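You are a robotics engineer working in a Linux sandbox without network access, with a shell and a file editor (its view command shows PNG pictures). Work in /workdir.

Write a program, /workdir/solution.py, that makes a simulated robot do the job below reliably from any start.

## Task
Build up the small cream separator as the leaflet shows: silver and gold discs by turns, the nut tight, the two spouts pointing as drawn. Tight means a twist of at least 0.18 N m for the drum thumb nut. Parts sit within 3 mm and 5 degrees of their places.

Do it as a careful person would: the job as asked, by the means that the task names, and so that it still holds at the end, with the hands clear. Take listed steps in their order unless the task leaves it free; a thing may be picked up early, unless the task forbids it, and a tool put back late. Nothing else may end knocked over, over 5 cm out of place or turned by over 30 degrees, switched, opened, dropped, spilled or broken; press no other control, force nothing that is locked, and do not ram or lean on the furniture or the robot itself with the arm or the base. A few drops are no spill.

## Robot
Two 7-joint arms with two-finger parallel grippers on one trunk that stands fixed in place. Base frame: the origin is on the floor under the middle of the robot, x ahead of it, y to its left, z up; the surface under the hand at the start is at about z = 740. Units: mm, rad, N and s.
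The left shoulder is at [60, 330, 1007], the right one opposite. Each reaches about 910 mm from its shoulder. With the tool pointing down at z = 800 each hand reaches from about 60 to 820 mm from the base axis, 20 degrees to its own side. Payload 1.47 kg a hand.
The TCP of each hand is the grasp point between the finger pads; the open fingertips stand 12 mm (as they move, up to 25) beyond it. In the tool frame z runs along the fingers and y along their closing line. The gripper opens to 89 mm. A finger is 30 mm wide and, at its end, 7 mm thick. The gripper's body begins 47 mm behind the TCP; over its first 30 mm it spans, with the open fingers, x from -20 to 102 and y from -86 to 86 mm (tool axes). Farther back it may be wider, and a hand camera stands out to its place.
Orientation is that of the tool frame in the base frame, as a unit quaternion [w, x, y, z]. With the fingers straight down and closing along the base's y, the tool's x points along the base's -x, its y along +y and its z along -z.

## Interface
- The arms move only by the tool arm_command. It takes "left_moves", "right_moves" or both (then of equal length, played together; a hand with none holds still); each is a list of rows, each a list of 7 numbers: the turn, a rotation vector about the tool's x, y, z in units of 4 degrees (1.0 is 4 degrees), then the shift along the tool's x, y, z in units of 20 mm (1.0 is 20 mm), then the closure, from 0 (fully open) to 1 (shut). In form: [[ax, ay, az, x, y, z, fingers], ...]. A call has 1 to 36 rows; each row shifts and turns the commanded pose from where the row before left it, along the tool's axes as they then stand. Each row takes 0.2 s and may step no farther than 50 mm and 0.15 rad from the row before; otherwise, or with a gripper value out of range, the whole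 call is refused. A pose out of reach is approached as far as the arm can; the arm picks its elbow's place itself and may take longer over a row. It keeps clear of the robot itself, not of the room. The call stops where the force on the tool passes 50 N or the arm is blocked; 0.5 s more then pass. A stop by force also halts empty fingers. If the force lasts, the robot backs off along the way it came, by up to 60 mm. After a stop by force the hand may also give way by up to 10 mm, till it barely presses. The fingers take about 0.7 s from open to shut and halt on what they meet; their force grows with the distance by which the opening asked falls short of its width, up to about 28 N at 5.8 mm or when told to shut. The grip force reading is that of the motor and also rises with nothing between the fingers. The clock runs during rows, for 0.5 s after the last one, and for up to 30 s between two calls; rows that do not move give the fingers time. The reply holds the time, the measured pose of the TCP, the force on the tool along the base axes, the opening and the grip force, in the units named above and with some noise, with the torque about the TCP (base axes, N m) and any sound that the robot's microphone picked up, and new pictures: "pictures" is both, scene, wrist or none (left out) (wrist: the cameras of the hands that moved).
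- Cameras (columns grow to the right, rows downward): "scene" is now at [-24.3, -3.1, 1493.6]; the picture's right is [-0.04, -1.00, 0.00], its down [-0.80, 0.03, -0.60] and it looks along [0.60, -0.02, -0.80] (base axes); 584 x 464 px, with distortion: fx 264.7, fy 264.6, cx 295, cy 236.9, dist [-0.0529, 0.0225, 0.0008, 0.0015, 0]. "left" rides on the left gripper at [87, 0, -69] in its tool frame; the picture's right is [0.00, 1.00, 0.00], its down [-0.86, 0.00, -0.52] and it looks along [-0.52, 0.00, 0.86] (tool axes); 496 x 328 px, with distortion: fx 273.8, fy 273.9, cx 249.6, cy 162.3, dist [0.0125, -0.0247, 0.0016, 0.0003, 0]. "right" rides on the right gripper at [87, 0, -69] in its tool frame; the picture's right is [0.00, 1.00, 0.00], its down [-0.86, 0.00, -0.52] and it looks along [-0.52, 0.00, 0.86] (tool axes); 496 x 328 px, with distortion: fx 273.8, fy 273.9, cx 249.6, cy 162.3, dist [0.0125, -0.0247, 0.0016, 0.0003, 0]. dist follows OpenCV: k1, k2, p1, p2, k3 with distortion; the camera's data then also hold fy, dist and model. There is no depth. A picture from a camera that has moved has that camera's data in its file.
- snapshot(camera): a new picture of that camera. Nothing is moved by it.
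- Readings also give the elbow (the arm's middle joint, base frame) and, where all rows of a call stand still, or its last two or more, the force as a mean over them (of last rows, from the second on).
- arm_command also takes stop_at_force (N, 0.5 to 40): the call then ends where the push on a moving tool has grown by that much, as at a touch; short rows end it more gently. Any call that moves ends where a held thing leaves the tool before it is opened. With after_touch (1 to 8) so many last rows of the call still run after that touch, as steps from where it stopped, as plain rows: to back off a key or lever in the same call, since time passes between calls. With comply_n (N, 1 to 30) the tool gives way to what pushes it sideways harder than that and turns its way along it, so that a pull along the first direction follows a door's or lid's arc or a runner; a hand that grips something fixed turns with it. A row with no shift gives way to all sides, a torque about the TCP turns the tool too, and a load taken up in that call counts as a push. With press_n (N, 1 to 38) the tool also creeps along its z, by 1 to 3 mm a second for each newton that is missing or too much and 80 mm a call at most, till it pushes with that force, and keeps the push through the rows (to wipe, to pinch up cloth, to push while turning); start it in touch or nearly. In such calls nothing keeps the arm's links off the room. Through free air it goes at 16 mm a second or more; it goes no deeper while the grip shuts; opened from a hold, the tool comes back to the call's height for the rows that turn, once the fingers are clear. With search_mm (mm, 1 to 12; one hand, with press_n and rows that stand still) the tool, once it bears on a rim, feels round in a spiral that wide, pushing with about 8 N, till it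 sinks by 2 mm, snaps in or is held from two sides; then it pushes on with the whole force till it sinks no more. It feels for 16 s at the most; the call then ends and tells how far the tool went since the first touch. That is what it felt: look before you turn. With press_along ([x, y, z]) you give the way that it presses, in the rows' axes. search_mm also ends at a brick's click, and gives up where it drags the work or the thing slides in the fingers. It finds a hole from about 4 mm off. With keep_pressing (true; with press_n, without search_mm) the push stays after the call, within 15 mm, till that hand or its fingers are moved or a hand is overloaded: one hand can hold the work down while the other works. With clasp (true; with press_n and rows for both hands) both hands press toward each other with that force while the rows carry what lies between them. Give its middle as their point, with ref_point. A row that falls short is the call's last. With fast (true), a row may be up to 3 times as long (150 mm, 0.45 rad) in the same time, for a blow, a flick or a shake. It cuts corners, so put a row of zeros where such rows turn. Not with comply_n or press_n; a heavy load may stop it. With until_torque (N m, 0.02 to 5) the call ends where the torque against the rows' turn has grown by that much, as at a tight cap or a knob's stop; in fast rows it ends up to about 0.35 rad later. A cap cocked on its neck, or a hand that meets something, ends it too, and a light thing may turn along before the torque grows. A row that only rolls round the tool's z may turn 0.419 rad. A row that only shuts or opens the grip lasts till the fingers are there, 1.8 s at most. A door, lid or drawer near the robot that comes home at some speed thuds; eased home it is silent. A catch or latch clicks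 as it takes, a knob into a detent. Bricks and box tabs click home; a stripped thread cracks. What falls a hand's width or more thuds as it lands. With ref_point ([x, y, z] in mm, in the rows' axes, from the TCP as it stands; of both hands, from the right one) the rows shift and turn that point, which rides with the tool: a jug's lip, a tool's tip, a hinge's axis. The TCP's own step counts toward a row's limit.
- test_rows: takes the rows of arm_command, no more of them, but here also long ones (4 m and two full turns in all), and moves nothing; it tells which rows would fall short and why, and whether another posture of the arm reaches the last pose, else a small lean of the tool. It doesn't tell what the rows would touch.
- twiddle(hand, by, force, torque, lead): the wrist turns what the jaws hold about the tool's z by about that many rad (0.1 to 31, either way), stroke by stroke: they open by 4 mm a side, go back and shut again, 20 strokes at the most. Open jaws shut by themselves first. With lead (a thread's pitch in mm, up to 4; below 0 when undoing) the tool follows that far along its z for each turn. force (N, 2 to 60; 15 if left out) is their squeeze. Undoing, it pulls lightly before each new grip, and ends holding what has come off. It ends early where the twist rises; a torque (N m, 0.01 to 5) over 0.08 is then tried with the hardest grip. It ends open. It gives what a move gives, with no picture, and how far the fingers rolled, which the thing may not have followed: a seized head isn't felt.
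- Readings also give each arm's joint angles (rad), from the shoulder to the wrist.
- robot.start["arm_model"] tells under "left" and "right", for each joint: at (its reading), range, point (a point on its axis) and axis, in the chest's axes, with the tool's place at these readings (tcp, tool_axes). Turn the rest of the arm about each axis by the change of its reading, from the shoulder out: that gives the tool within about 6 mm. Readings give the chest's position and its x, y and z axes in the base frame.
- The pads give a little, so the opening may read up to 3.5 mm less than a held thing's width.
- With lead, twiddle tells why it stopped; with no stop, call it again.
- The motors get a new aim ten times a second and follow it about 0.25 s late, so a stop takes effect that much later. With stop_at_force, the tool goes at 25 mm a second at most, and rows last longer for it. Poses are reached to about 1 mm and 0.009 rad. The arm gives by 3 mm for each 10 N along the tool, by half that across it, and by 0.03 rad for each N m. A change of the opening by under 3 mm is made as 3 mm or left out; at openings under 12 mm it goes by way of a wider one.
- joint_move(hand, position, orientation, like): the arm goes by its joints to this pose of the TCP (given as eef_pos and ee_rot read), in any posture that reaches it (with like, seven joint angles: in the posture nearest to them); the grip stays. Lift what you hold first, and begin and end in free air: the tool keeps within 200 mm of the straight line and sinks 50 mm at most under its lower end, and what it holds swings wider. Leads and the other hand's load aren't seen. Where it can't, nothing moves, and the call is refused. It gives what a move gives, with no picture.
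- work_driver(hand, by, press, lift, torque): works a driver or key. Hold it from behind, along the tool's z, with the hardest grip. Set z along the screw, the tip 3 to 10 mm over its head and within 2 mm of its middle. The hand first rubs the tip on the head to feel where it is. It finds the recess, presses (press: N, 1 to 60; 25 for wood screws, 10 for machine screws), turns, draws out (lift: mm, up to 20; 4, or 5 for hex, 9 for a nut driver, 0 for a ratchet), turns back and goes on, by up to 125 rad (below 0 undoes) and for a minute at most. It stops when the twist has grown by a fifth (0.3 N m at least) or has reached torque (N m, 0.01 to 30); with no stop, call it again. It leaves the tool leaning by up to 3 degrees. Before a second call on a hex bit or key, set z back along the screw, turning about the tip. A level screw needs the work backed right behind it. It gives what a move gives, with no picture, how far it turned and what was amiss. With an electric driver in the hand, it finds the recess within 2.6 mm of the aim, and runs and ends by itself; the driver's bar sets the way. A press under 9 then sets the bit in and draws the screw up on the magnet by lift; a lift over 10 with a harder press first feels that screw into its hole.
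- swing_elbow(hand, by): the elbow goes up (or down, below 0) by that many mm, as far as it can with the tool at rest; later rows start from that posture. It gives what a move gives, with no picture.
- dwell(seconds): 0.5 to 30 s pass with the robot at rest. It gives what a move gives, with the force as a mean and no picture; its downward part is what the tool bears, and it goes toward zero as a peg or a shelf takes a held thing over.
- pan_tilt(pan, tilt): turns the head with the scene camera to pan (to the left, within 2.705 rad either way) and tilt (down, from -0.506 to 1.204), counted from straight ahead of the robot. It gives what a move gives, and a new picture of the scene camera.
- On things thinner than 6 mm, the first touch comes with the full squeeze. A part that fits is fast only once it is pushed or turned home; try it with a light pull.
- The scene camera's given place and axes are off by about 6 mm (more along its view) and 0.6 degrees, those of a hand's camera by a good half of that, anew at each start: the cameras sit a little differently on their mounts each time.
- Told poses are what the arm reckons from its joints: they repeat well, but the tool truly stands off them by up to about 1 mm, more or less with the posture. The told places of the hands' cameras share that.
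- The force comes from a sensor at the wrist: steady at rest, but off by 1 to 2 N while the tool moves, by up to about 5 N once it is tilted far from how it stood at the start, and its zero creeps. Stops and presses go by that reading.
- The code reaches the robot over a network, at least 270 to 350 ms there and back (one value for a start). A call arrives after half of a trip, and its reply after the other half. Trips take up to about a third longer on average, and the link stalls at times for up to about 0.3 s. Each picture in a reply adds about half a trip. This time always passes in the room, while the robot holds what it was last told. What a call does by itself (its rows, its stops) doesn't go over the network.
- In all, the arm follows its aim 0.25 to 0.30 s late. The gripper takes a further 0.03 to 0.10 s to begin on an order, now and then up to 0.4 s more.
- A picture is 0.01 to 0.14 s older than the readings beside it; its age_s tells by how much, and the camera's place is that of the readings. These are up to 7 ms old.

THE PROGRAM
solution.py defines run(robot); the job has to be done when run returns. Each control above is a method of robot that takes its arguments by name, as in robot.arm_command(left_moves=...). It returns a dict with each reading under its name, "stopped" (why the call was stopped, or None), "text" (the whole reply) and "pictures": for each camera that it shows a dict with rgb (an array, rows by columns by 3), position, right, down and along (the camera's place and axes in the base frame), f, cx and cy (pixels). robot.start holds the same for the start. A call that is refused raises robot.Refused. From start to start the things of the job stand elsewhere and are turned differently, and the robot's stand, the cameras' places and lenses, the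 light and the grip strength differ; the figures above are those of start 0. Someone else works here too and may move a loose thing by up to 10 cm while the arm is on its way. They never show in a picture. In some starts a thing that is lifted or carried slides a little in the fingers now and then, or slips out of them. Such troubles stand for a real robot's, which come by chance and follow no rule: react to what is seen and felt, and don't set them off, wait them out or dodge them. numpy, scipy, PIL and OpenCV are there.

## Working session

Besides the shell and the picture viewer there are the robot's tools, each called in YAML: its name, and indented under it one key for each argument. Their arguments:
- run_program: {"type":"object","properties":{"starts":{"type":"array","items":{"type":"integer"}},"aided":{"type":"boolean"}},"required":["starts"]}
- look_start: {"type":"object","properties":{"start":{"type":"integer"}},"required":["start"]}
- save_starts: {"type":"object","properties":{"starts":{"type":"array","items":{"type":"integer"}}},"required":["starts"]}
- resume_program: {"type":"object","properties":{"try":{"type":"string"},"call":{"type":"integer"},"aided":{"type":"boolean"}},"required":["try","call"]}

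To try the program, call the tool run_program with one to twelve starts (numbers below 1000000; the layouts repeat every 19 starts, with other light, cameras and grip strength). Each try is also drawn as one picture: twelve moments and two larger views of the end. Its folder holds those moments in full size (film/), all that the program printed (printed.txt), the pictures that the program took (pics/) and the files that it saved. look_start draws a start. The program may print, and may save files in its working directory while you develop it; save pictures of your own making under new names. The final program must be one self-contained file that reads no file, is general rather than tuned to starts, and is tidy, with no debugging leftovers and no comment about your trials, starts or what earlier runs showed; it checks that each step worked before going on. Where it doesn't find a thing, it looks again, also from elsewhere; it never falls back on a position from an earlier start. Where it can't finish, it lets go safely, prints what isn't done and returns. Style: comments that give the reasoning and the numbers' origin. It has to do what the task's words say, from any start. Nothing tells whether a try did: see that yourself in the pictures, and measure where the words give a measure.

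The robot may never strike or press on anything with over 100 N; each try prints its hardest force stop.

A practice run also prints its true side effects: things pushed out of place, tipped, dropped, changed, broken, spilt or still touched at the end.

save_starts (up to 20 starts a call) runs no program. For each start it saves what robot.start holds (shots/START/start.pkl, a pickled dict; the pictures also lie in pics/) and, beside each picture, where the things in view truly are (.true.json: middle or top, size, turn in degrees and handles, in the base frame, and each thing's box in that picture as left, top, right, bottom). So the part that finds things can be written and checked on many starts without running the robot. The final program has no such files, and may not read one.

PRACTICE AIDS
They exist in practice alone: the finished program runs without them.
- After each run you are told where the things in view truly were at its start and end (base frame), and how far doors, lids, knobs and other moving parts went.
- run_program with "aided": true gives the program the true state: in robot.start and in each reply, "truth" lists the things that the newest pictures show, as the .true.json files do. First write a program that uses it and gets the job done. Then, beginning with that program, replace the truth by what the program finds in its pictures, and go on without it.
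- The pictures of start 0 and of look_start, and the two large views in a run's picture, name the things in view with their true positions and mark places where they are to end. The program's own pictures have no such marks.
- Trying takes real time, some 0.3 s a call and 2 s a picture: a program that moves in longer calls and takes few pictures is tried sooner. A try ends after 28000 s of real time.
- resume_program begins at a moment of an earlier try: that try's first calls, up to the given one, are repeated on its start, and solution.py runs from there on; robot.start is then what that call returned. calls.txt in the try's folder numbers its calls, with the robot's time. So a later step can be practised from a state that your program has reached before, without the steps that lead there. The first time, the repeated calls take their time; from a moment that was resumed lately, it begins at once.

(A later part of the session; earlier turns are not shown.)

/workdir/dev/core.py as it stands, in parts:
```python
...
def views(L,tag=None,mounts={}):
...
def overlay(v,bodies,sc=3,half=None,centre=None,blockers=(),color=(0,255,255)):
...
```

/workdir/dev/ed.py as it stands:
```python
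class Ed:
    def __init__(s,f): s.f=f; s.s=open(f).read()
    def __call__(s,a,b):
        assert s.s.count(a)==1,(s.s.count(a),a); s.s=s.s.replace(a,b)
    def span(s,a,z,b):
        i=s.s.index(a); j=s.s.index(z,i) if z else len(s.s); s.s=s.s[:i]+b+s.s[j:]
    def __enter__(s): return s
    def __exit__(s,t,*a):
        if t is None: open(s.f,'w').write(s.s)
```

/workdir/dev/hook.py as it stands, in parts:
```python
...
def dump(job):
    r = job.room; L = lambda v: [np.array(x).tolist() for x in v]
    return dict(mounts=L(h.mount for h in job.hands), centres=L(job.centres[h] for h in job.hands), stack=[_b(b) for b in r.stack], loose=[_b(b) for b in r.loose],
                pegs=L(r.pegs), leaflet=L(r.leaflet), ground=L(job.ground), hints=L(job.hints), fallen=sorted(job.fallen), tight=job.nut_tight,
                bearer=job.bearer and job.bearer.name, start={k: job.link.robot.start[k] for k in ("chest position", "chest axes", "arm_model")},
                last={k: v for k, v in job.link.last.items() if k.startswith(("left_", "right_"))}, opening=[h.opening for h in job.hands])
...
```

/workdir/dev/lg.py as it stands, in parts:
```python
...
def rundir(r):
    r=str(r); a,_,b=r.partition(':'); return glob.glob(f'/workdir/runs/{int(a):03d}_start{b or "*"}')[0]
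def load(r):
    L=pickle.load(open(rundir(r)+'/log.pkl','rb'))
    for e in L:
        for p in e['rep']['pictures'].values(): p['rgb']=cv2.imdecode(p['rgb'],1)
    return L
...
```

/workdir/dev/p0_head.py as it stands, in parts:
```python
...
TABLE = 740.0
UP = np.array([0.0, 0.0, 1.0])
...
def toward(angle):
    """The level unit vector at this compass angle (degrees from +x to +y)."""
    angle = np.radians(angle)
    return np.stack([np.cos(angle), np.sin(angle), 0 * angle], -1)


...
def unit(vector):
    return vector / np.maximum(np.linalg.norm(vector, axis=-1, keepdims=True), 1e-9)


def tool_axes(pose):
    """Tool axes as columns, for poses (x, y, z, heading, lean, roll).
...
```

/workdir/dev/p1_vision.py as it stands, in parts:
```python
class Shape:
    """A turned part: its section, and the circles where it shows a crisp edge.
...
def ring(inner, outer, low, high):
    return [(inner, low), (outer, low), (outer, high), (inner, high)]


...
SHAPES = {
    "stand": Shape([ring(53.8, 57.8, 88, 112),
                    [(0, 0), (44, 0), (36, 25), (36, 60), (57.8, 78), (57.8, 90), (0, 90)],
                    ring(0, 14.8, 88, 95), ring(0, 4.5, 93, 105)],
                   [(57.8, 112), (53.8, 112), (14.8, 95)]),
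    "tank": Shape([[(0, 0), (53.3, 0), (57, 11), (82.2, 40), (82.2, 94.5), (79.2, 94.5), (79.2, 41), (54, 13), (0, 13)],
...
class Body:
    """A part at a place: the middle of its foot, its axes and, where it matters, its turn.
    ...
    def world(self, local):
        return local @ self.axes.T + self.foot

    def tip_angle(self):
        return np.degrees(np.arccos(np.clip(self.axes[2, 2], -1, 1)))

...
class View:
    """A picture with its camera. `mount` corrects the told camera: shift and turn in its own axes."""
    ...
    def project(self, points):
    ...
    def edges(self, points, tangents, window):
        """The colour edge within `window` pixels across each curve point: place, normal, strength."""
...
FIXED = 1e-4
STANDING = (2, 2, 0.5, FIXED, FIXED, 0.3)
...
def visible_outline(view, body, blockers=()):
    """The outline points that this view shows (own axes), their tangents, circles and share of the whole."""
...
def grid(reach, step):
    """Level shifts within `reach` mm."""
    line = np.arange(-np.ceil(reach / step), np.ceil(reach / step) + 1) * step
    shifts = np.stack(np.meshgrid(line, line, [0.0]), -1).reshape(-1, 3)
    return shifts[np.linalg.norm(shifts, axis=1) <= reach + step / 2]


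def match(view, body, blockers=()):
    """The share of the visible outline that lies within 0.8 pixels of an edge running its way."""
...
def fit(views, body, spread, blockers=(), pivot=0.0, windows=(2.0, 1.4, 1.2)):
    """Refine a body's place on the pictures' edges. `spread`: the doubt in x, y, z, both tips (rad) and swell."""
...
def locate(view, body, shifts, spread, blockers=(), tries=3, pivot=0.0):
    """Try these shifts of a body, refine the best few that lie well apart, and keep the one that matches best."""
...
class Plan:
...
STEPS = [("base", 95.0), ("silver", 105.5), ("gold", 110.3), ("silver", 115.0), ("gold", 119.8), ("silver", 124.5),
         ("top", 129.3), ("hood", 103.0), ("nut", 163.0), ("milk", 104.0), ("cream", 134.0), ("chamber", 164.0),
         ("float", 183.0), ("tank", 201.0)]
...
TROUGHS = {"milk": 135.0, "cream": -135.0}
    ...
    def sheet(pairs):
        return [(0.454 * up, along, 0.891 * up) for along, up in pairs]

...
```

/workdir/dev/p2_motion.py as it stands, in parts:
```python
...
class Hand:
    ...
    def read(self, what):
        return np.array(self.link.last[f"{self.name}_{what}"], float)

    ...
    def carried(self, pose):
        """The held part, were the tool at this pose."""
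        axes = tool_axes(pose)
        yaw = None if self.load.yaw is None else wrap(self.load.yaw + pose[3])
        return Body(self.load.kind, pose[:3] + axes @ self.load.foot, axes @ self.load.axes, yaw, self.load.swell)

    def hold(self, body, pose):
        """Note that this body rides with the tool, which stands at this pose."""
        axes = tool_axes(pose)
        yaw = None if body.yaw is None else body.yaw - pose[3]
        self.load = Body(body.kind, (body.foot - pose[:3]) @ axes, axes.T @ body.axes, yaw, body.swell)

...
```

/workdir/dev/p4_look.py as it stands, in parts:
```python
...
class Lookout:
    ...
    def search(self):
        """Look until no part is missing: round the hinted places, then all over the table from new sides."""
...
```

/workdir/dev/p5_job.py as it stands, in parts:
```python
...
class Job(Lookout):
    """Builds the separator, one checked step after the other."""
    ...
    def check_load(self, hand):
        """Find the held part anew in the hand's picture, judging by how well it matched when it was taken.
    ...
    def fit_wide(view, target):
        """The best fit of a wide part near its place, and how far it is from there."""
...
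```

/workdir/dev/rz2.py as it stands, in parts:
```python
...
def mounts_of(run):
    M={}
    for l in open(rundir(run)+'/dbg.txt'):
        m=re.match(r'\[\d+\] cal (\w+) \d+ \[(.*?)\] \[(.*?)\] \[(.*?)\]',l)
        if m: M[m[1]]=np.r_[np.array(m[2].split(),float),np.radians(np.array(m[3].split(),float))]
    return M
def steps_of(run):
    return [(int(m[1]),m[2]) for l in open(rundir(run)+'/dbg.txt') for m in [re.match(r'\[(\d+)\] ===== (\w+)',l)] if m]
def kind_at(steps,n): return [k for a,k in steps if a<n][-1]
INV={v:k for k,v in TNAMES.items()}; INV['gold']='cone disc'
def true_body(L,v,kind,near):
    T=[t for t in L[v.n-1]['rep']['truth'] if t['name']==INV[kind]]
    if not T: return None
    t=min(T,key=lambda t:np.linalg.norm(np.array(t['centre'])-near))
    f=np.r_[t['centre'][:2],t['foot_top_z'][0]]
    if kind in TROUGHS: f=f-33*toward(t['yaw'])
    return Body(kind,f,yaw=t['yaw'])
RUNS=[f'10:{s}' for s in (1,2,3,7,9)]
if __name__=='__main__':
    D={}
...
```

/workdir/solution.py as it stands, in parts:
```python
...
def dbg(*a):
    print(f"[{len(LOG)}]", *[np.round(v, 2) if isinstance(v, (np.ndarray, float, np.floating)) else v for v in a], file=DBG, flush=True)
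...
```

```bash
cd /workdir/dev; PYTHONPATH=. python3 - <<'E'
from ed import Ed
with Ed('p1_vision.py') as r:
    r('''Shape([ring(0, 24.6, 0, 10), ring(0, 6.7, 10, 24)], [(24.6, 10), (6.7, 24)], [(24.6, 0)])''','''Shape([ring(0, 24.9, 0, 8), ring(0, 6.5, 8, 22)], [(24.9, 8), (6.5, 22)], [(24.9, 0)])''')
E
python3 - <<'E'
import re,glob,numpy as np,collections
np.set_printoptions(precision=2,suppress=True)
S=collections.defaultdict(list)
for f in glob.glob('/workdir/runs/03[36]_start*/dbg.txt'):
    k=None; first=False
    for l in open(f):
        m=re.match(r'\[\d+\] ===== (\w+)',l)
        if m: k=m[1]; first=True
        m=re.match(r'\[\d+\] look \w+ \[(.*?)\] (\S+)',l)
        if m: S[k,'look'].append([0,0,0,float(m[2])])
        m=re.match(r'\[\d+\] shut \[(.*?)\] (\S+) (\S+)',l)
        if m: S[k,'shut'].append([np.linalg.norm(np.array(m[1].split(),float)[:2]),float(m[1].split()[2]),float(m[3]),float(m[2])])
        m=re.match(r'\[\d+\] held \[(.*?)\] tip \S+ (\S+)',l)
        if m: S[k,'held1' if first else 'held'].append([*np.array(m[1].split(),float),float(m[2])]); first=False
        m=re.match(r'\[\d+\] check (\w+) \[(.*?)\] tip \S+ (\S+)',l)
        if m: S[k,'check'].append([*np.array(m[2].split(),float),float(m[3])])
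for k in sorted(S): a=np.array(S[k]); print(k,len(a),np.median(a,0),np.percentile(abs(a[:,:3]),90,axis=0),np.percentile(a[:,3],10).round(2))
E
```

```text
('base', 'check') 27 [0.   0.   0.77 0.92] [0.01 0.01 5.95] 0.61
('base', 'held') 49 [-0.05 -0.07 -0.16  0.87] [0.69 0.49 0.48] 0.81
('base', 'held1') 25 [-0.09 -0.05  0.1   0.86] [0.44 0.38 0.5 ] 0.77
('base', 'look') 26 [0.   0.   0.   0.95] [0. 0. 0.] 0.88
('base', 'shut') 25 [ 0.76  0.   -0.2   0.82] [1.15 0.   0.31] 0.73
('chamber', 'check') 23 [0.58 0.15 0.75 0.98] [1.19 0.89 0.98] 0.96
('chamber', 'held') 46 [0.01 0.07 0.1  0.95] [0.48 0.47 0.53] 0.93
('chamber', 'held1') 23 [-0.31 -0.11  0.26  0.96] [0.68 0.47 0.76] 0.92
('chamber', 'look') 24 [0.   0.   0.   0.99] [0. 0. 0.] 0.98
('chamber', 'shut') 23 [ 1.14 -0.67  0.03  0.95] [1.84 1.04 0.07] 0.79
('cream', 'check') 48 [ 0.2  -0.06  0.18  0.99] [1.07 2.11 9.1 ] 0.58
('cream', 'held') 46 [0.03 0.   0.11 0.82] [0.82 0.85 0.45] 0.8
('cream', 'held1') 24 [-0.25 -0.08  0.39  0.84] [0.51 0.46 0.7 ] 0.82
('cream', 'look') 25 [0.   0.   0.   0.98] [0. 0. 0.] 0.96
('cream', 'shut') 24 [ 1.32 -0.85  0.24  0.88] [2.23 1.34 0.31] 0.85
('float', 'check') 23 [-0.01  0.18 -1.    0.89] [0.34 0.51 2.23] 0.74
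('float', 'held') 46 [-0.26  0.06  0.46  0.75] [1.23 0.37 1.08] 0.63
('float', 'held1') 23 [-0.91  0.06  0.82  0.78] [1.43 0.34 1.25] 0.66
('float', 'look') 24 [0.   0.   0.   0.76] [0. 0. 0.] 0.69
('float', 'shut') 23 [ 0.77  0.   -0.22  0.66] [1.26 0.   0.3 ] 0.52
('gold', 'check') 49 [0.   0.   0.64 0.88] [0.   0.01 2.43] 0.75
('gold', 'held') 96 [-0.1  -0.04  0.1   0.93] [0.74 0.6  0.48] 0.88
('gold', 'held1') 48 [-0.26  0.02  0.15  0.93] [0.61 0.44 0.54] 0.87
('gold', 'look') 48 [0.   0.   0.   0.99] [0. 0. 0.] 0.95
('gold', 'shut') 48 [0.55 0.   0.03 0.93] [0.88 0.   0.21] 0.84
('hood', 'check') 27 [0.   0.   1.08 0.89] [0.   0.   4.03] 0.63
('hood', 'held') 48 [ 0.27 -0.08 -0.07  0.94] [0.9  0.67 0.69] 0.88
('hood', 'held1') 25 [ 0.58 -0.16 -0.4   0.93] [1.35 0.42 0.9 ] 0.81
('hood', 'look') 25 [0. 0. 0. 1.] [0. 0. 0.] 0.96
('hood', 'shut') 25 [ 0.69  0.   -0.02  0.76] [1.51 0.   0.19] 0.65
('milk', 'check') 23 [0.34 0.18 0.26 0.97] [1.46 0.95 0.69] 0.94
('milk', 'held') 46 [0.04 0.   0.19 0.83] [0.95 0.8  0.62] 0.8
('milk', 'held1') 23 [-0.49 -0.18  0.63  0.82] [1.26 0.86 1.07] 0.66
('milk', 'look') 25 [0.   0.   0.   0.96] [0. 0. 0.] 0.89
('milk', 'shut') 24 [ 1.68 -0.86  0.3   0.88] [2.71 1.23 0.41] 0.47
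('nut', 'check') 35 [0.   0.   0.79 0.94] [0.   0.   1.35] 0.9
('nut', 'held') 60 [-0.8  -0.03  0.64  0.97] [1.12 0.47 0.86] 0.93
('nut', 'held1') 29 [-0.85 -0.05  0.64  0.99] [1.25 0.26 0.97] 0.97
('nut', 'look') 37 [0. 0. 0. 1.] [0. 0. 0.] 0.99
('nut', 'shut') 36 [0.78 0.   0.06 0.9 ] [1.2 0.  0.2] 0.8
('silver', 'check') 73 [0.   0.   0.46 0.9 ] [0.   0.01 2.32] 0.75
('silver', 'held') 144 [-0.14  0.01  0.12  0.95] [0.7  0.59 0.56] 0.89
('silver', 'held1') 72 [-0.15  0.06  0.22  0.96] [0.67 0.42 0.54] 0.92
('silver', 'look') 72 [0.   0.   0.   0.98] [0. 0. 0.] 0.95
('silver', 'shut') 72 [0.51 0.   0.03 0.95] [0.95 0.   0.21] 0.88
('tank', 'check') 23 [-0.2   0.29  0.36  0.91] [1.12 0.79 0.66] 0.83
('tank', 'held') 46 [ 0.09  0.01 -0.06  0.74] [0.66 0.44 0.57] 0.62
('tank', 'held1') 25 [-0.8   0.06 -0.07  0.75] [1.52 0.45 0.52] 0.58
('tank', 'look') 26 [0.   0.   0.   0.86] [0. 0. 0.] 0.82
('tank', 'shut') 25 [ 0.73 -0.05 -0.01  0.57] [1.03 0.62 0.15] 0.51
('top', 'check') 24 [0.   0.   0.4  0.81] [0.  0.  2.6] 0.71
('top', 'held') 48 [ 0.37 -0.01 -0.2   0.9 ] [1.25 0.66 0.78] 0.82
('top', 'held1') 24 [ 0.3  -0.21 -0.22  0.91] [0.89 0.34 0.62] 0.86
('top', 'look') 24 [0.   0.   0.   0.93] [0. 0. 0.] 0.89
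('top', 'shut') 24 [0.54 0.   0.04 0.98] [1.24 0.   0.12] 0.91
```

```bash
cd /workdir/dev; cat > fl3.py <<'E'
from rz2 import *
from scipy.optimize import least_squares
import sys
RUNS=[f'33:{s}' for s in range(55,67) if s!=60]+[f'36:{s}' for s in range(67,79)]
P='/workdir/tmp/all.pkl'
if not os.path.exists(P):
    D=[]
    for run in RUNS:
        L=load(run); M=mounts_of(run); S=steps_of(run)
        for v in views(L,None,M):
            tag=L[v.n-1]['tag']
            if tag in('look','down','shut','lift','hover','place','check'):
                k=kind_at(S,v.n); step=[a for a,_ in S if a<v.n][-1]
                T=[t for t in L[v.n-1]['rep']['truth'] if t['name']==INV[k]]
                if not T: continue
                near=v.tool[:3] if tag!='check' else np.r_[STAND[int(run[3:])%19],900]
                t=min(T,key=lambda t:np.linalg.norm(np.array(t['centre'])-near))
                if t['tilt']>1: continue
                f=np.r_[t['centre'][:2],t['foot_top_z'][0]]
                if k in TROUGHS: f=f-33*toward(t['yaw'])
                D.append((run,step,k,tag,v.picture,v.tool,v.gap,v.n,v.eye,v.axes,f,t['yaw']))
    pickle.dump(D,open(P,'wb'))
def loadD(kind):
    D=[]
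    for r,step,k,t,pic,tool,gap,n,eye,axes,foot,yaw in pickle.load(open(P,'rb')):
        if k==kind:
            v=View(pic,np.zeros(6),tool,gap); v.eye,v.axes,v.n=eye,axes,n; D.append(((r,step),t,v,foot,yaw))
    return D
if __name__=='__main__':
  kind=sys.argv[1]; D=loadD(kind); sh=SHAPES[kind]; n=len(sh.circles); p0=np.array(sh.circles+sh.lower,float); p=p0.copy(); print(kind,p0.tolist())
  for it in range(4):
    sh.circles=[tuple(c) for c in p[:n]]; sh.lower=[tuple(c) for c in p[n:]]; S=[]
    for r in sorted({d[0] for d in D})[:30]:
        for grp in (('look','down'),('check',),('hover',)):
            dd=[d for d in D if d[0]==r and d[1] in grp]
            if not dd or (grp==('check',) and kind in('silver','gold','top','base','hood')): continue
            dd=dd[-len(grp):]
            b=Body(kind,dd[0][3]); 
            b=locate(dd[0][2],b,grid(2,.5),(1,1,.3,FIXED,FIXED,FIXED))
            b=fit([d[2] for d in dd],b,(1,1,.7,FIXED,FIXED,FIXED))
            ss=[]
            for d in dd:
                v=d[2]; pts,tan,num,_=visible_outline(v,b)
                if len(pts)<12: continue
                f,nm,st=v.edges(b.world(pts),tan,1.5)
                ss.append((v,unit(pts*[1,1,0]),num,f,nm*(st/(st+6))[:,None]))
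            S.append((b.foot,dd[0][3],ss,[match(d[2],b) for d in dd]))
    m=p.size
    def res(x):
        out=[]; R,H=x[:m].reshape(-1,2).T
        for (foot,tr,ss,_),dx in zip(S,x[m:].reshape(-1,3)):
            for v,u,num,f,nm in ss: out.append(((v.project(foot+dx+u*R[num,None]+H[num,None]*UP)-f)*nm).sum(1))
            out.append((foot+dx-tr)*[1,1,1.5]); 
        return np.concatenate(out+[(x[:m]-p0.ravel())*.3])
    x=least_squares(res,np.r_[p.ravel(),np.zeros(3*len(S))],loss='soft_l1',f_scale=.4,max_nfev=8).x; p=x[:m].reshape(-1,2)
    E=np.array([s[0]-s[1] for s in S])+x[m:].reshape(-1,3)
    print(kind,p.round(1).tolist(),'err',E.mean(0),E.std(0),'merit',np.mean([m for s in S for m in s[3]]).round(3),flush=True)
E
python3 -c "import fl3"; nproc; for k in tank milk cream chamber hood base top silver nut float; do (timeout 500 python3 fl3.py $k > /tmp/fl3_$k.txt 2>&1 &) ; done; sleep 200; cat /tmp/fl3_*.txt
```

```text
2
```

```bash
sleep 120; cat /tmp/fl3_*.txt; free -m; ps aux | grep fl3 | wc -l
```

```text
milk [[56.6, 38.0], [53.3, 38.0], [40.5, 20.0], [37.4, 20.0], [56.6, 8.0], [37.4, 0.0]]
milk [[57.1, 36.9], [53.7, 36.8], [41.1, 18.8], [37.9, 18.8], [57.0, 6.6], [38.0, -1.6]] err [-0.08  0.04  0.08] [0.66 0.67 0.55] merit 0.844
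milk [[57.1, 36.7], [53.8, 36.7], [41.1, 18.6], [37.9, 18.6], [57.2, 6.6], [38.0, -1.7]] err [-0.12  0.02  0.08] [0.68 0.7  0.56] merit 0.889
milk [[57.1, 36.8], [53.8, 36.7], [41.1, 18.6], [37.9, 18.7], [57.2, 6.7], [38.0, -1.6]] err [-0.11  0.03  0.08] [0.67 0.69 0.55] merit 0.889
milk [[57.1, 36.8], [53.8, 36.7], [41.1, 18.6], [37.9, 18.7], [57.2, 6.7], [38.0, -1.7]] err [-0.11  0.03  0.08] [0.67 0.69 0.55] merit 0.889
nut [[13.1, 13.0], [6.0, 13.0], [13.1, 0.0], [6.0, 0.0]]
nut [[13.4, 11.8], [6.2, 11.8], [13.2, -1.3], [6.6, -1.7]] err [-0.35  0.01  0.06] [0.86 0.71 0.53] merit 0.931
nut [[13.4, 11.8], [6.2, 11.8], [13.2, -1.3], [6.1, -0.6]] err [-0.34  0.01  0.07] [0.86 0.71 0.54] merit 0.962
nut [[13.4, 11.8], [6.2, 11.8], [13.2, -1.3], [6.9, -2.1]] err [-0.34  0.01  0.06] [0.86 0.71 0.53] merit 0.961
nut [[13.4, 11.8], [6.2, 11.8], [13.2, -1.3], [6.3, -1.0]] err [-0.34  0.01  0.06] [0.86 0.71 0.53] merit 0.962
               total        used        free      shared  buff/cache   available
Mem:            3984         365        3628          13         217        3619
Swap:              0           0           0
1
```

```bash
cd /workdir/dev; timeout 280 python3 fl3.py tank; timeout 200 python3 fl3.py float; python3 - <<'E'
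from fl3 import *
D=loadD('tank')
ims=[overlay(v,[locate(v,Body('tank',f),grid(2,.5),(1,1,1,FIXED,FIXED,.2))],1.5) for r,t,v,f,y in D if r[0] in('36:72',) and t in('look','down','shut','lift','hover','check')]
sheet(ims,'/workdir/tmp/a.png',3)
E
```

```text
tank [[82.2, 94.5], [79.2, 94.5], [11.8, 107.0], [53.3, 0.0]]
tank [[82.3, 94.5], [79.5, 94.6], [11.8, 106.5], [53.3, -0.0]] err [-0.32  0.11  0.01] [0.96 0.82 0.44] merit 0.721
tank [[82.2, 94.6], [79.6, 94.5], [11.9, 106.0], [53.3, 0.0]] err [-0.43  0.09  0.02] [0.89 0.88 0.49] merit 0.81
tank [[82.2, 94.6], [79.6, 94.4], [11.9, 105.8], [53.3, 0.0]] err [-0.41  0.09  0.02] [0.88 0.87 0.48] merit 0.833
tank [[82.2, 94.5], [79.6, 94.4], [11.9, 105.8], [53.3, 0.0]] err [-0.42  0.07  0.01] [0.9  0.87 0.47] merit 0.836
float [[24.9, 8.0], [6.5, 22.0], [24.9, 0.0]]
float [[24.8, 8.4], [6.5, 22.4], [25.1, 0.6]] err [-0.21  0.08  0.03] [0.71 0.76 0.43] merit 0.859
float [[24.8, 8.5], [6.5, 22.5], [25.1, 0.7]] err [-0.19  0.08  0.04] [0.7  0.76 0.42] merit 0.87
float [[24.8, 8.5], [6.5, 22.5], [25.1, 0.6]] err [-0.19  0.08  0.04] [0.7  0.76 0.42] merit 0.874
float [[24.8, 8.5], [6.5, 22.5], [25.1, 0.6]] err [-0.19  0.08  0.04] [0.7  0.76 0.42] merit 0.875
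```

View /workdir/tmp/a.png

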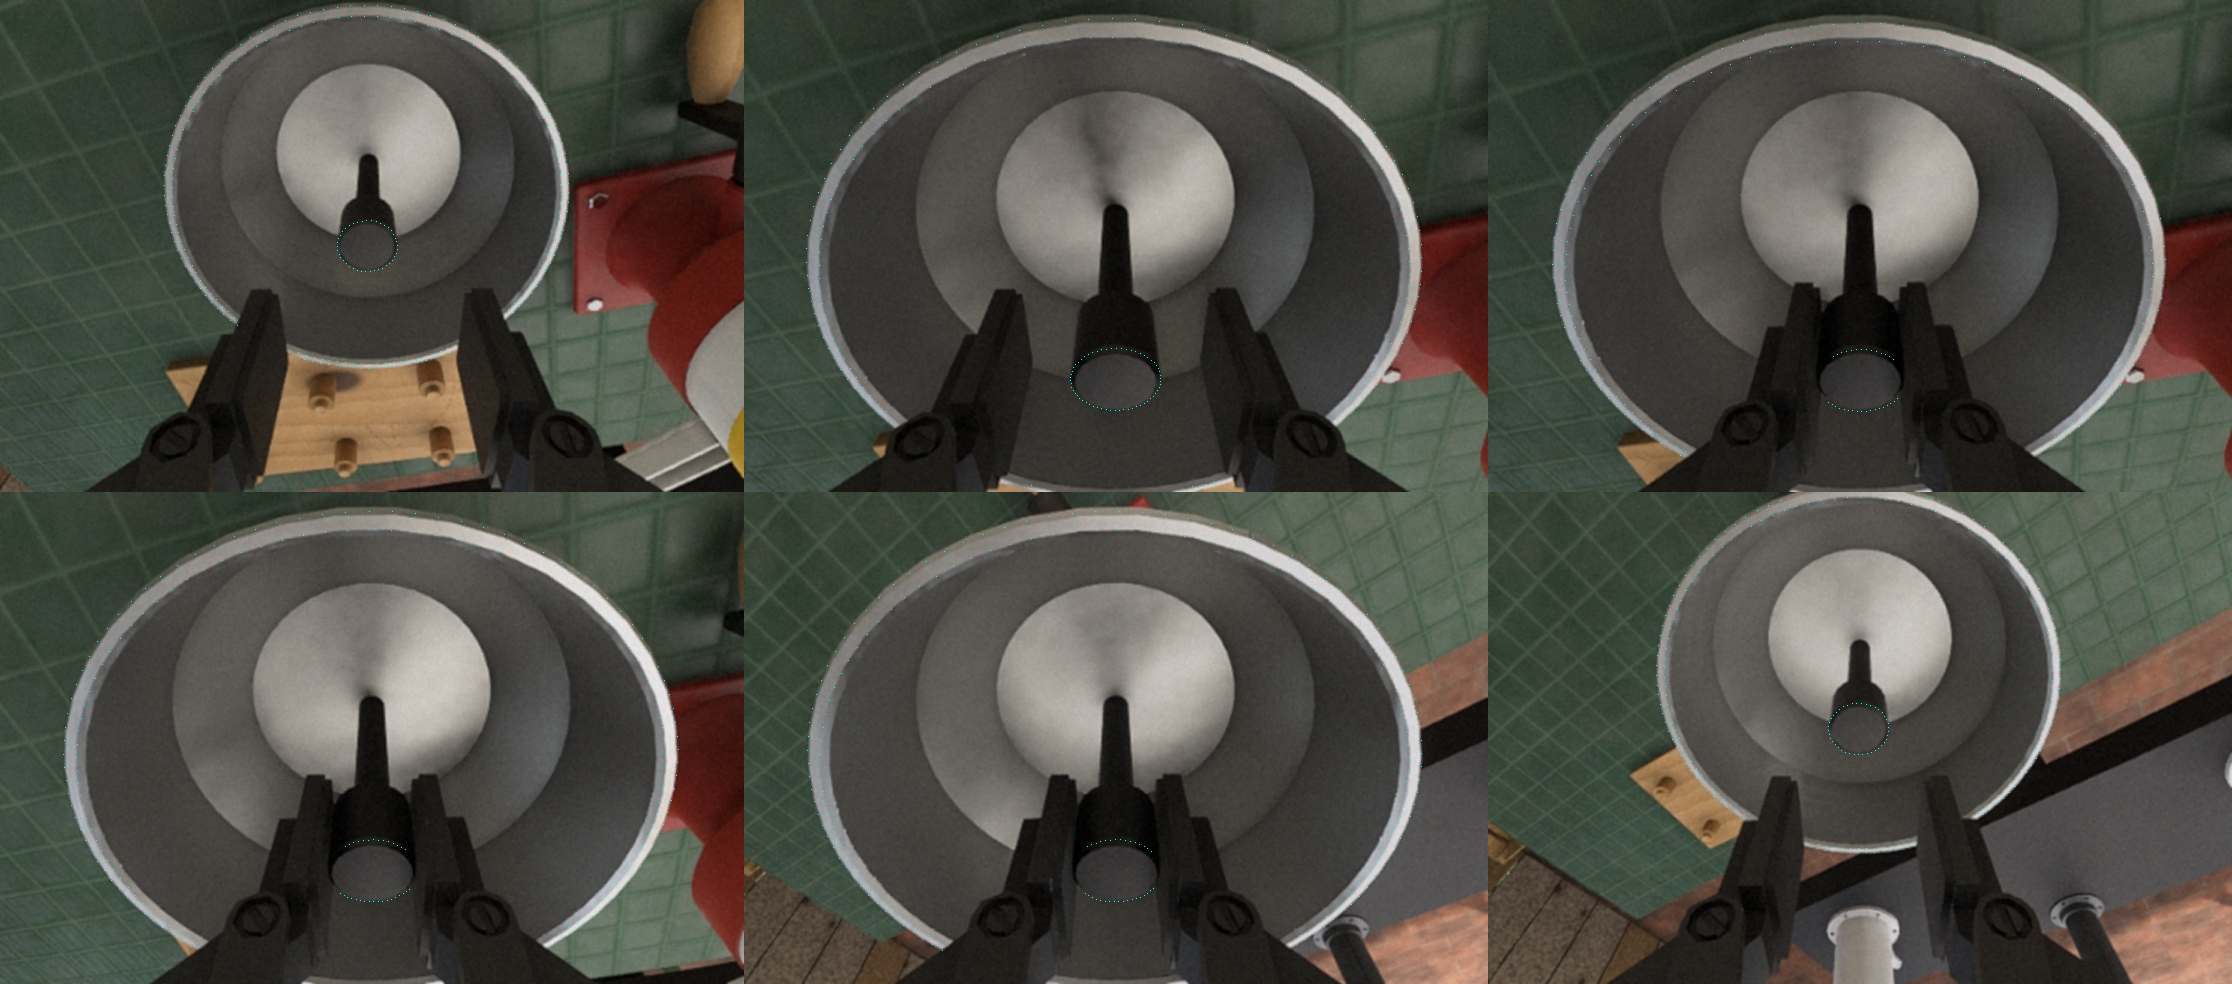

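```bash
cd /workdir/dev; PYTHONPATH=. python3 - <<'E'
from ed import Ed
with Ed('p1_vision.py') as r:
    r('''Shape([ring(0, 24.9, 0, 8), ring(0, 6.5, 8, 22)], [(24.9, 8), (6.5, 22)], [(24.9, 0)])''','''Shape([ring(0, 25, 0, 8.4), ring(0, 6.5, 8.4, 22.4)], [(24.8, 8.4), (6.5, 22.4)], [(25, 0.5)])''')
    r('''[(82.2, 94.5), (79.2, 94.5), (11.8, 107)], [(53.3, 0)]),''','''[(82.2, 94.5), (79.6, 94.5), (11.9, 105.8)], [(53.3, 0)]),''')
    r('''ring(0, 11.8, 86, 107)]''','''ring(0, 11.9, 86, 106)]''')
E
python3 - <<'E'
from lg import *
import re
for run in [f'33:{s}' for s in range(55,67) if s!=60]+[f'36:{s}' for s in range(67,79)]:
    L=pickle.load(open(rundir(run)+'/log.pkl','rb')); txt=open(rundir(run)+'/dbg.txt').read()
    crank=re.search(r'crank (\S+)',txt)[1]
    out=[]
    for name in('milk spout','cream spout'):
        seq=[]
        for e in L:
            t=[x for x in e['rep'].get('truth',[]) or [] if x['name']==name]
            if t and t[0]['foot_top_z'][0]>835 and e['tag'] in('place','release','check'):
                y=t[0]['yaw']
                if not seq or seq[-1][1]!=y: seq.append((e['n'],y,e['tag'][0]))
        out.append(' '.join(f'{n}{c}:{y:.0f}' for n,y,c in seq))
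    print(run,crank,'|',' | '.join(out),'| chk',re.findall(r'check (?:milk|cream) \[(.*?)\].*\n.*trough (\S+)',txt))
E
```

```text
33:55 0.0 | 205p:135 | 241p:-136 | chk [('1.48 0.18 0.16', '135.25'), (' -1.59  -2.49 -13.41', 'None'), ('-1.63 -2.42 -8.93', 'None'), (' -0.71  -2.28 -14.78', 'None'), (' -0.93  -2.56 -13.35', '-115.75'), ('-1.75 -1.56 -8.81', 'None'), (' -1.22  -2.06 -12.18', '-86.0'), ('-1.74 -2.22 -9.48', 'None'), ('0.28 0.29 0.14', '-135.0')]
33:56 0.0 | 170p:135 | 184p:-135 | chk [('-0.26  0.27  0.12', '135.0'), ('-0.61 -1.    0.33', 'None'), ('-0.54 -0.96  0.3 ', '-135.25')]
33:57 0.0 | 165p:135 | 178p:-135 | chk [('-0.84 -0.43  0.43', '135.25'), (' 0.21  0.8  -0.18', '-135.25')]
33:58 0.5 | 174p:135 | 187p:-135 188p:-134 | chk [('0.35 1.38 0.59', '135.5'), ('0.99 0.99 0.04', 'None'), ('0.77 0.92 0.22', '-134.25')]
33:59 0.0 | 170p:135 | 183p:-135 | chk [('-0.34  0.3   0.58', '134.75'), ('-0.18 -0.34  0.36', 'None'), (' 0.09 -0.43  0.36', '-135.25')]
33:61 0.5 | 215p:135 | 228p:-134 | chk [(' 2.   -0.75  2.74', '135.25'), ('0.15 0.15 0.74', '127.0'), ('-0.18  0.27  0.7 ', '-133.75')]
33:62 0.5 | 186p:135 | 199p:-135 | chk [(' 0.34 -0.16  0.01', '135.5'), (' 0.56  0.8  -0.4 ', 'None'), ('0.5  1.32 0.19', '-134.75')]
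33:63 0.0 | 175p:135 | 188p:-135 | chk [('-0.32  0.83  0.26', '135.0'), ('-0.67  0.02  0.25', 'None'), ('-0.44  0.26 -0.06', '-135.75')]
33:64 0.0 | 170p:136 | 183p:-136 | chk [('0.88 0.23 0.48', '135.5'), (' 0.23 -0.06 -0.04', 'None'), (' 0.62 -0.09  0.52', '-135.75')]
33:65 0.5 | 171p:136 | 193p:-135 | chk [('-0.22 -0.19  0.72', '135.75'), (' 0.01 -0.05  0.63', 'None'), ('0.18 0.21 1.41', '-135.0')]
33:66 0.0 | 179p:137 | 192p:-135 | chk [('1.4  0.27 0.19', '137.0'), ('0.24 0.47 0.17', 'None'), ('0.23 0.35 0.2 ', '-135.25')]
36:67 0.0 | 180p:135 | 193p:-135 | chk [('-0.24 -0.23 -0.11', '135.25'), ('-0.24  0.21  0.07', 'None'), ('0.13 0.17 0.39', '-135.25')]
36:68 0.0 | 175p:136 | 188p:-135 | chk [('0.66 1.11 0.23', '136.5'), ('0.27 1.31 0.34', '-135.25')]
36:69 0.0 | 211p:135 | 224p:-135 | chk [(' 1.14  0.17 -0.06', '135.0'), (' 0.68 -0.51  0.05', 'None'), (' 0.3  -0.31  0.01', '-134.75')]
36:70 0.5 | 174p:138 | 187p:-134 | chk [('-0.94  0.92  0.59', '138.25'), ('0.32 0.2  0.93', 'None'), ('0.23 0.2  0.75', '-134.25')]
36:71 -0.5 | 178p:134 | 191p:-135 | chk [(' 0.53 -0.01  0.36', '134.25'), (' 0.62 -0.34  0.19', 'None'), (' 0.57 -0.74  0.43', '-135.0')]
36:72 0.0 | 178p:136 179p:135 | 191p:-135 | chk [('-0.04 -0.89 -0.01', '135.0'), ('-0.63 -0.01  0.15', '-135.0')]
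36:73 0.0 | 193p:135 | 206p:-132 | chk [('-0.22  0.72  0.29', '134.75'), ('-0.85  0.51  0.23', 'None'), ('-0.73  0.17  0.4 ', '-132.5')]
36:74 -0.5 | 173p:135 | 186p:-135 | chk [(' 0.43 -0.85  0.03', '134.5'), (' 1.  -0.8  0.1', 'None'), (' 0.6  -0.31  0.03', '-135.25')]
36:75 0.0 | 170p:135 | 184p:-135 | chk [('0.15 0.16 0.14', '135.0'), ('0.49 0.02 0.21', 'None'), (' 0.45 -0.19  0.07', '-135.25')]
36:76 0.0 | 165p:137 | 178p:-135 | chk [('-1.95 -0.01  0.86', '136.75'), ('0.24 0.36 0.65', '-134.75')]
36:77 0.0 | 174p:134 177p:135 178r:134 | 187p:-134 | chk [(' 0.73  0.41 -0.14', '134.5'), ('-0.17 -0.49 -0.16', 'None'), ('-0.03 -0.62  0.03', '-133.75')]
36:78 0.0 | 169p:135 | 182p:-136 | chk [('0.34 0.96 0.36', '135.0'), (' 0.66 -0.33 -0.04', 'None'), (' 0.44 -0.56  0.66', '-135.75')]
```

```bash
cd /workdir/dev; cat > fl4.py <<'E'
from fl3 import *
kind=sys.argv[1]
D=loadD(kind); rows=[]; C=[]
class H(Hand):
    def __init__(s): s.load=None; s.opening=0
    def view(s): return s.v
    def gap(s): return s.v.gap
for r in sorted({d[0] for d in D}):
    dd={d[1]:d for d in D if d[0]==r}
    if not all(t in dd for t in('look','shut','lift','hover','place','check')): continue
    v=dd['look'][2]; b=Body(kind,np.r_[dd['look'][3][:2],TABLE]); s=locate(v,b,grid(8,1),STANDING); b.foot[:2]=s.foot[:2]
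    v=dd['shut'][2]; h=H(); h.hold(b,v.tool); l0=h.load.foot.copy()
    shifts = grid(5, 1)[abs(grid(5, 1) @ tool_axes(v.tool)[:, 1]) < 1.2]
    seen=locate(v,b,shifts,(1,1,1.5 if b.shape.wide else .02,FIXED,FIXED,.3)); h.hold(seen if seen.merit>.45 else b,v.tool); h.load.merit=max(seen.merit,.5)
    o=[h.load.foot-l0]; job=Job.__new__(Job)
    for t in('lift','hover','place'):
        h.v=dd[t][2]; job.check_load(h); o.append(h.load.foot-l0)
    err=(h.carried(h.v.tool).foot-dd['place'][3])@tool_axes(h.v.tool)
    v=dd['check'][2]; tg=Body(kind,np.r_[STAND[int(r[0][3:])%19],TABLE+dict(STEPS)[kind]]); sn,miss=Job.fit_wide(v,tg)
    print(r[0],round(s.merit,2),round(seen.merit,2),np.round(o,1).tolist(),'err',err,'| chk',miss,dd['check'][3]-tg.foot,round(sn.merit,2),sn.tip_angle().round(1))
    rows.append(np.r_[err,o[0],o[-1],sn.foot-dd['check'][3]])
rows=np.array(rows); print(rows.mean(0),'\n',rows.std(0))
E
python3 fl4.py float; python3 fl4.py tank | tail -8
```

```text
33:55 0.83 0.96 [[0.0, 0.1, -0.0], [0.0, 0.1, -0.0], [0.0, 0.1, -0.0], [0.0, 0.1, -0.0]] err [ 0.08  0.89 -0.1 ] | chk [ 0.33  0.07 -1.75] [1. 1. 0.] 1.0 0.4
33:56 0.77 0.9 [[-0.2, -0.0, 0.0], [-0.2, -0.0, 0.0], [-0.2, -0.0, 0.0], [-0.2, -0.0, 0.0]] err [-0.63  0.6  -0.  ] | chk [-1.83 -0.77 -0.83] [0. 0. 0.] 1.0 0.3
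33:57 0.8 0.84 [[0.2, 0.4, -0.0], [0.2, 0.4, -0.0], [0.2, 0.4, -0.0], [0.2, 0.4, -0.0]] err [-0.5   0.78 -0.2 ] | chk [-0.91 -1.2  -0.31] [-1.  0.  0.] 0.97 0.3
33:58 1.0 0.81 [[-1.0, 0.2, 0.0], [-1.0, 0.2, 0.0], [-1.0, 0.2, 0.0], [-1.0, 0.2, 0.0]] err [-2.57 -0.24  0.31] | chk [-1.33  1.11 -2.07] [1. 2. 0.] 0.97 0.3
33:59 0.8 0.95 [[0.0, 1.2, 0.0], [0.0, 1.2, 0.0], [0.0, 1.2, 0.0], [0.0, 1.2, 0.0]] err [ 0.51  0.68 -0.19] | chk [-1.32 -1.66 -2.8 ] [ 0. -1.  0.] 0.87 0.1
33:61 0.76 0.91 [[-0.0, 0.1, -0.0], [-0.0, 0.1, -0.0], [-0.0, 0.1, -0.0], [-0.0, 0.1, -0.0]] err [-0.85 -1.12 -0.09] | chk [-0.57  1.02 -1.21] [1. 0. 0.] 0.89 0.3
33:62 0.83 0.94 [[-0.2, -0.2, 0.0], [-0.2, -0.2, 0.0], [-0.2, -0.2, 0.0], [-0.2, -0.2, 0.0]] err [-2.17 -0.03 -0.3 ] | chk [-2.59  0.15 -1.93] [0. 0. 0.] 0.97 0.1
33:63 0.89 0.92 [[-0.2, -0.5, -0.0], [-0.2, -0.5, -0.0], [-0.2, -0.5, -0.0], [-0.2, -0.5, -0.0]] err [-0.42 -0.44  0.2 ] | chk [ 1.11 -0.12 -0.39] [1. 0. 0.] 1.0 0.1
33:64 0.76 0.88 [[0.5, 0.6, 0.0], [0.5, 0.6, 0.0], [0.5, 0.6, 0.0], [0.5, 0.6, 0.0]] err [ 0.26  0.37 -0.6 ] | chk [-0.14 -1.02  0.12] [0. 0. 0.] 0.97 0.2
33:65 0.74 0.82 [[0.0, -0.0, -0.0], [0.0, -0.0, -0.0], [0.0, -0.0, -0.0], [0.0, -0.0, -0.0]] err [-1.85  0.08  0.39] | chk [-1.13 -0.97 -1.38] [0. 0. 0.] 0.89 0.2
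33:66 0.85 0.83 [[0.1, 0.5, 0.0], [0.1, 0.5, 0.0], [0.1, 0.5, 0.0], [0.1, 0.5, 0.0]] err [0.88 0.96 0.73] | chk [-0.38 -1.6  -2.58] [0. 0. 0.] 0.91 0.3
36:67 0.85 0.91 [[-0.2, 0.3, -0.0], [-0.2, 0.3, -0.0], [-0.2, 0.3, -0.0], [-0.2, 0.3, -0.0]] err [-0.08  0.17 -0.01] | chk [ 0.03  1.14 -0.03] [1. 1. 0.] 1.0 0.3
36:68 0.81 0.97 [[-0.3, -0.5, 0.0], [-0.3, -0.5, 0.0], [-0.3, -0.5, 0.0], [-0.3, -0.5, 0.0]] err [-0.16 -0.79 -0.2 ] | chk [ 1.26  0.12 -1.09] [2. 0. 0.] 0.92 0.5
36:69 0.87 0.83 [[0.3, 0.1, 0.1], [0.3, 0.1, 0.1], [0.3, 0.1, 0.1], [0.3, 0.1, 0.1]] err [ 1.69 -0.23  0.18] | chk [-1.56  0.15 -2.5 ] [-1.  0.  0.] 1.0 0.2
36:70 0.8 0.91 [[0.1, -0.8, -0.0], [0.1, -0.8, -0.0], [0.1, -0.8, -0.0], [0.1, -0.8, -0.0]] err [-0.34 -0.44  0.09] | chk [ 1.08  1.04 -0.6 ] [1. 0. 0.] 0.95 0.4
36:71 0.8 0.83 [[0.2, 1.0, 0.0], [0.2, 1.0, 0.0], [0.2, 1.0, 0.0], [0.2, 1.0, 0.0]] err [0.95 0.65 0.2 ] | chk [4.31 0.66 0.1 ] [4. 1. 0.] 0.97 0.2
36:72 0.89 0.82 [[-1.6, 0.8, 0.0], [-1.6, 0.8, 0.0], [-1.6, 0.8, 0.0], [-1.6, 0.8, 0.0]] err [-2.93  0.7   0.4 ] | chk [ 0.81 -0.98  0.9 ] [2. 0. 0.] 0.9 0.1
36:73 0.81 0.96 [[0.1, -0.7, -0.0], [0.1, -0.7, -0.0], [0.1, -0.7, -0.0], [0.1, -0.7, -0.0]] err [-0.4   0.11 -0.61] | chk [-1.63  0.03 -1.37] [0. 1. 0.] 1.0 0.5
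36:74 0.85 0.87 [[0.2, 0.5, -0.0], [0.2, 0.5, -0.0], [0.2, 0.5, -0.0], [0.2, 0.5, -0.0]] err [ 0.1  -0.55 -0.89] | chk [-0.52 -0.02 -2.12] [0. 0. 0.] 0.89 0.2
36:75 0.81 0.86 [[0.6, -0.5, -0.0], [0.6, -0.5, -0.0], [0.6, -0.5, -0.0], [0.6, -0.5, -0.0]] err [ 0.54  0.24 -0.49] | chk [ 0.39 -1.14 -1.67] [ 1. -1.  0.] 1.0 0.2
36:76 0.72 0.88 [[-0.0, -1.0, -0.0], [-0.0, -1.0, -0.0], [-0.0, -1.0, -0.0], [-0.0, -1.0, -0.0]] err [-0.6  -0.56 -0.  ] | chk [ 0.31  0.01 -0.01] [ 1. -1.  0.] 0.95 0.6
36:77 0.78 0.97 [[-0.1, -0.4, -0.0], [-0.1, -0.4, -0.0], [-0.1, -0.4, -0.0], [-0.1, -0.4, -0.0]] err [-0.52 -0.73 -0.4 ] | chk [-2.32  0.29 -2.26] [-1.  1.  0.] 0.97 0.3
[-0.41  0.05 -0.07 -0.08  0.06  0.   -0.08  0.06  0.   -0.89 -0.35 -1.17] 
 [1.11 0.59 0.37 0.45 0.57 0.02 0.45 0.57 0.02 0.77 0.73 1.01]
36:73 0.92 0.61 [[0.2, -0.0, -0.3], [0.0, 0.0, -0.5], [0.1, 0.4, -0.3], [0.0, 0.7, -0.6]] err [-1.68  0.53 -1.95] | chk [-2.04 -0.13  0.62] [0. 0. 0.] 0.92 0.1
36:74 0.93 0.97 [[0.2, 0.6, -0.0], [0.4, 0.5, 0.3], [0.3, 0.9, 0.3], [0.3, 0.8, -0.1]] err [-0.35 -0.22 -1.46] | chk [-1.43 -0.03  0.21] [-1.  0.  0.] 0.86 0.1
36:75 0.93 0.87 [[-0.1, 0.7, -0.1], [0.0, 0.2, 0.3], [0.2, 0.6, -0.1], [0.1, 0.8, -0.2]] err [ 0.15  0.41 -0.57] | chk [0.25 0.12 0.19] [1. 0. 0.] 0.93 0.1
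36:76 0.85 0.89 [[0.5, 0.5, -0.3], [-0.1, 0.1, -0.5], [0.5, 0.2, -0.6], [0.6, 0.9, -0.2]] err [ 0.5   1.21 -1.81] | chk [-1.18 -0.94  0.37] [ 0. -1.  0.] 0.85 0.1
36:77 0.94 0.94 [[0.2, 0.0, -0.1], [-0.1, -0.1, -0.1], [-0.0, 0.4, 0.3], [0.2, 0.3, 0.1]] err [-1.04  1.03 -0.9 ] | chk [ 0.24 -0.3   0.19] [ 1. -1.  0.] 0.81 0.1
36:78 0.92 0.84 [[-0.2, 0.3, 0.2], [-0.4, 0.4, 0.1], [-0.8, 0.7, -0.3], [-0.5, 0.7, -0.3]] err [ 1.48 -0.48 -1.6 ] | chk [-0.75  1.05  0.26] [0. 0. 0.] 0.95 0.2
[ 0.43  0.29 -1.07  0.06  0.18  0.1  -0.21  0.31  0.69 -0.36  0.07  0.11] 
 [1.11 0.72 0.63 0.31 0.56 0.36 0.62 0.6  1.72 0.63 0.71 0.51]
```

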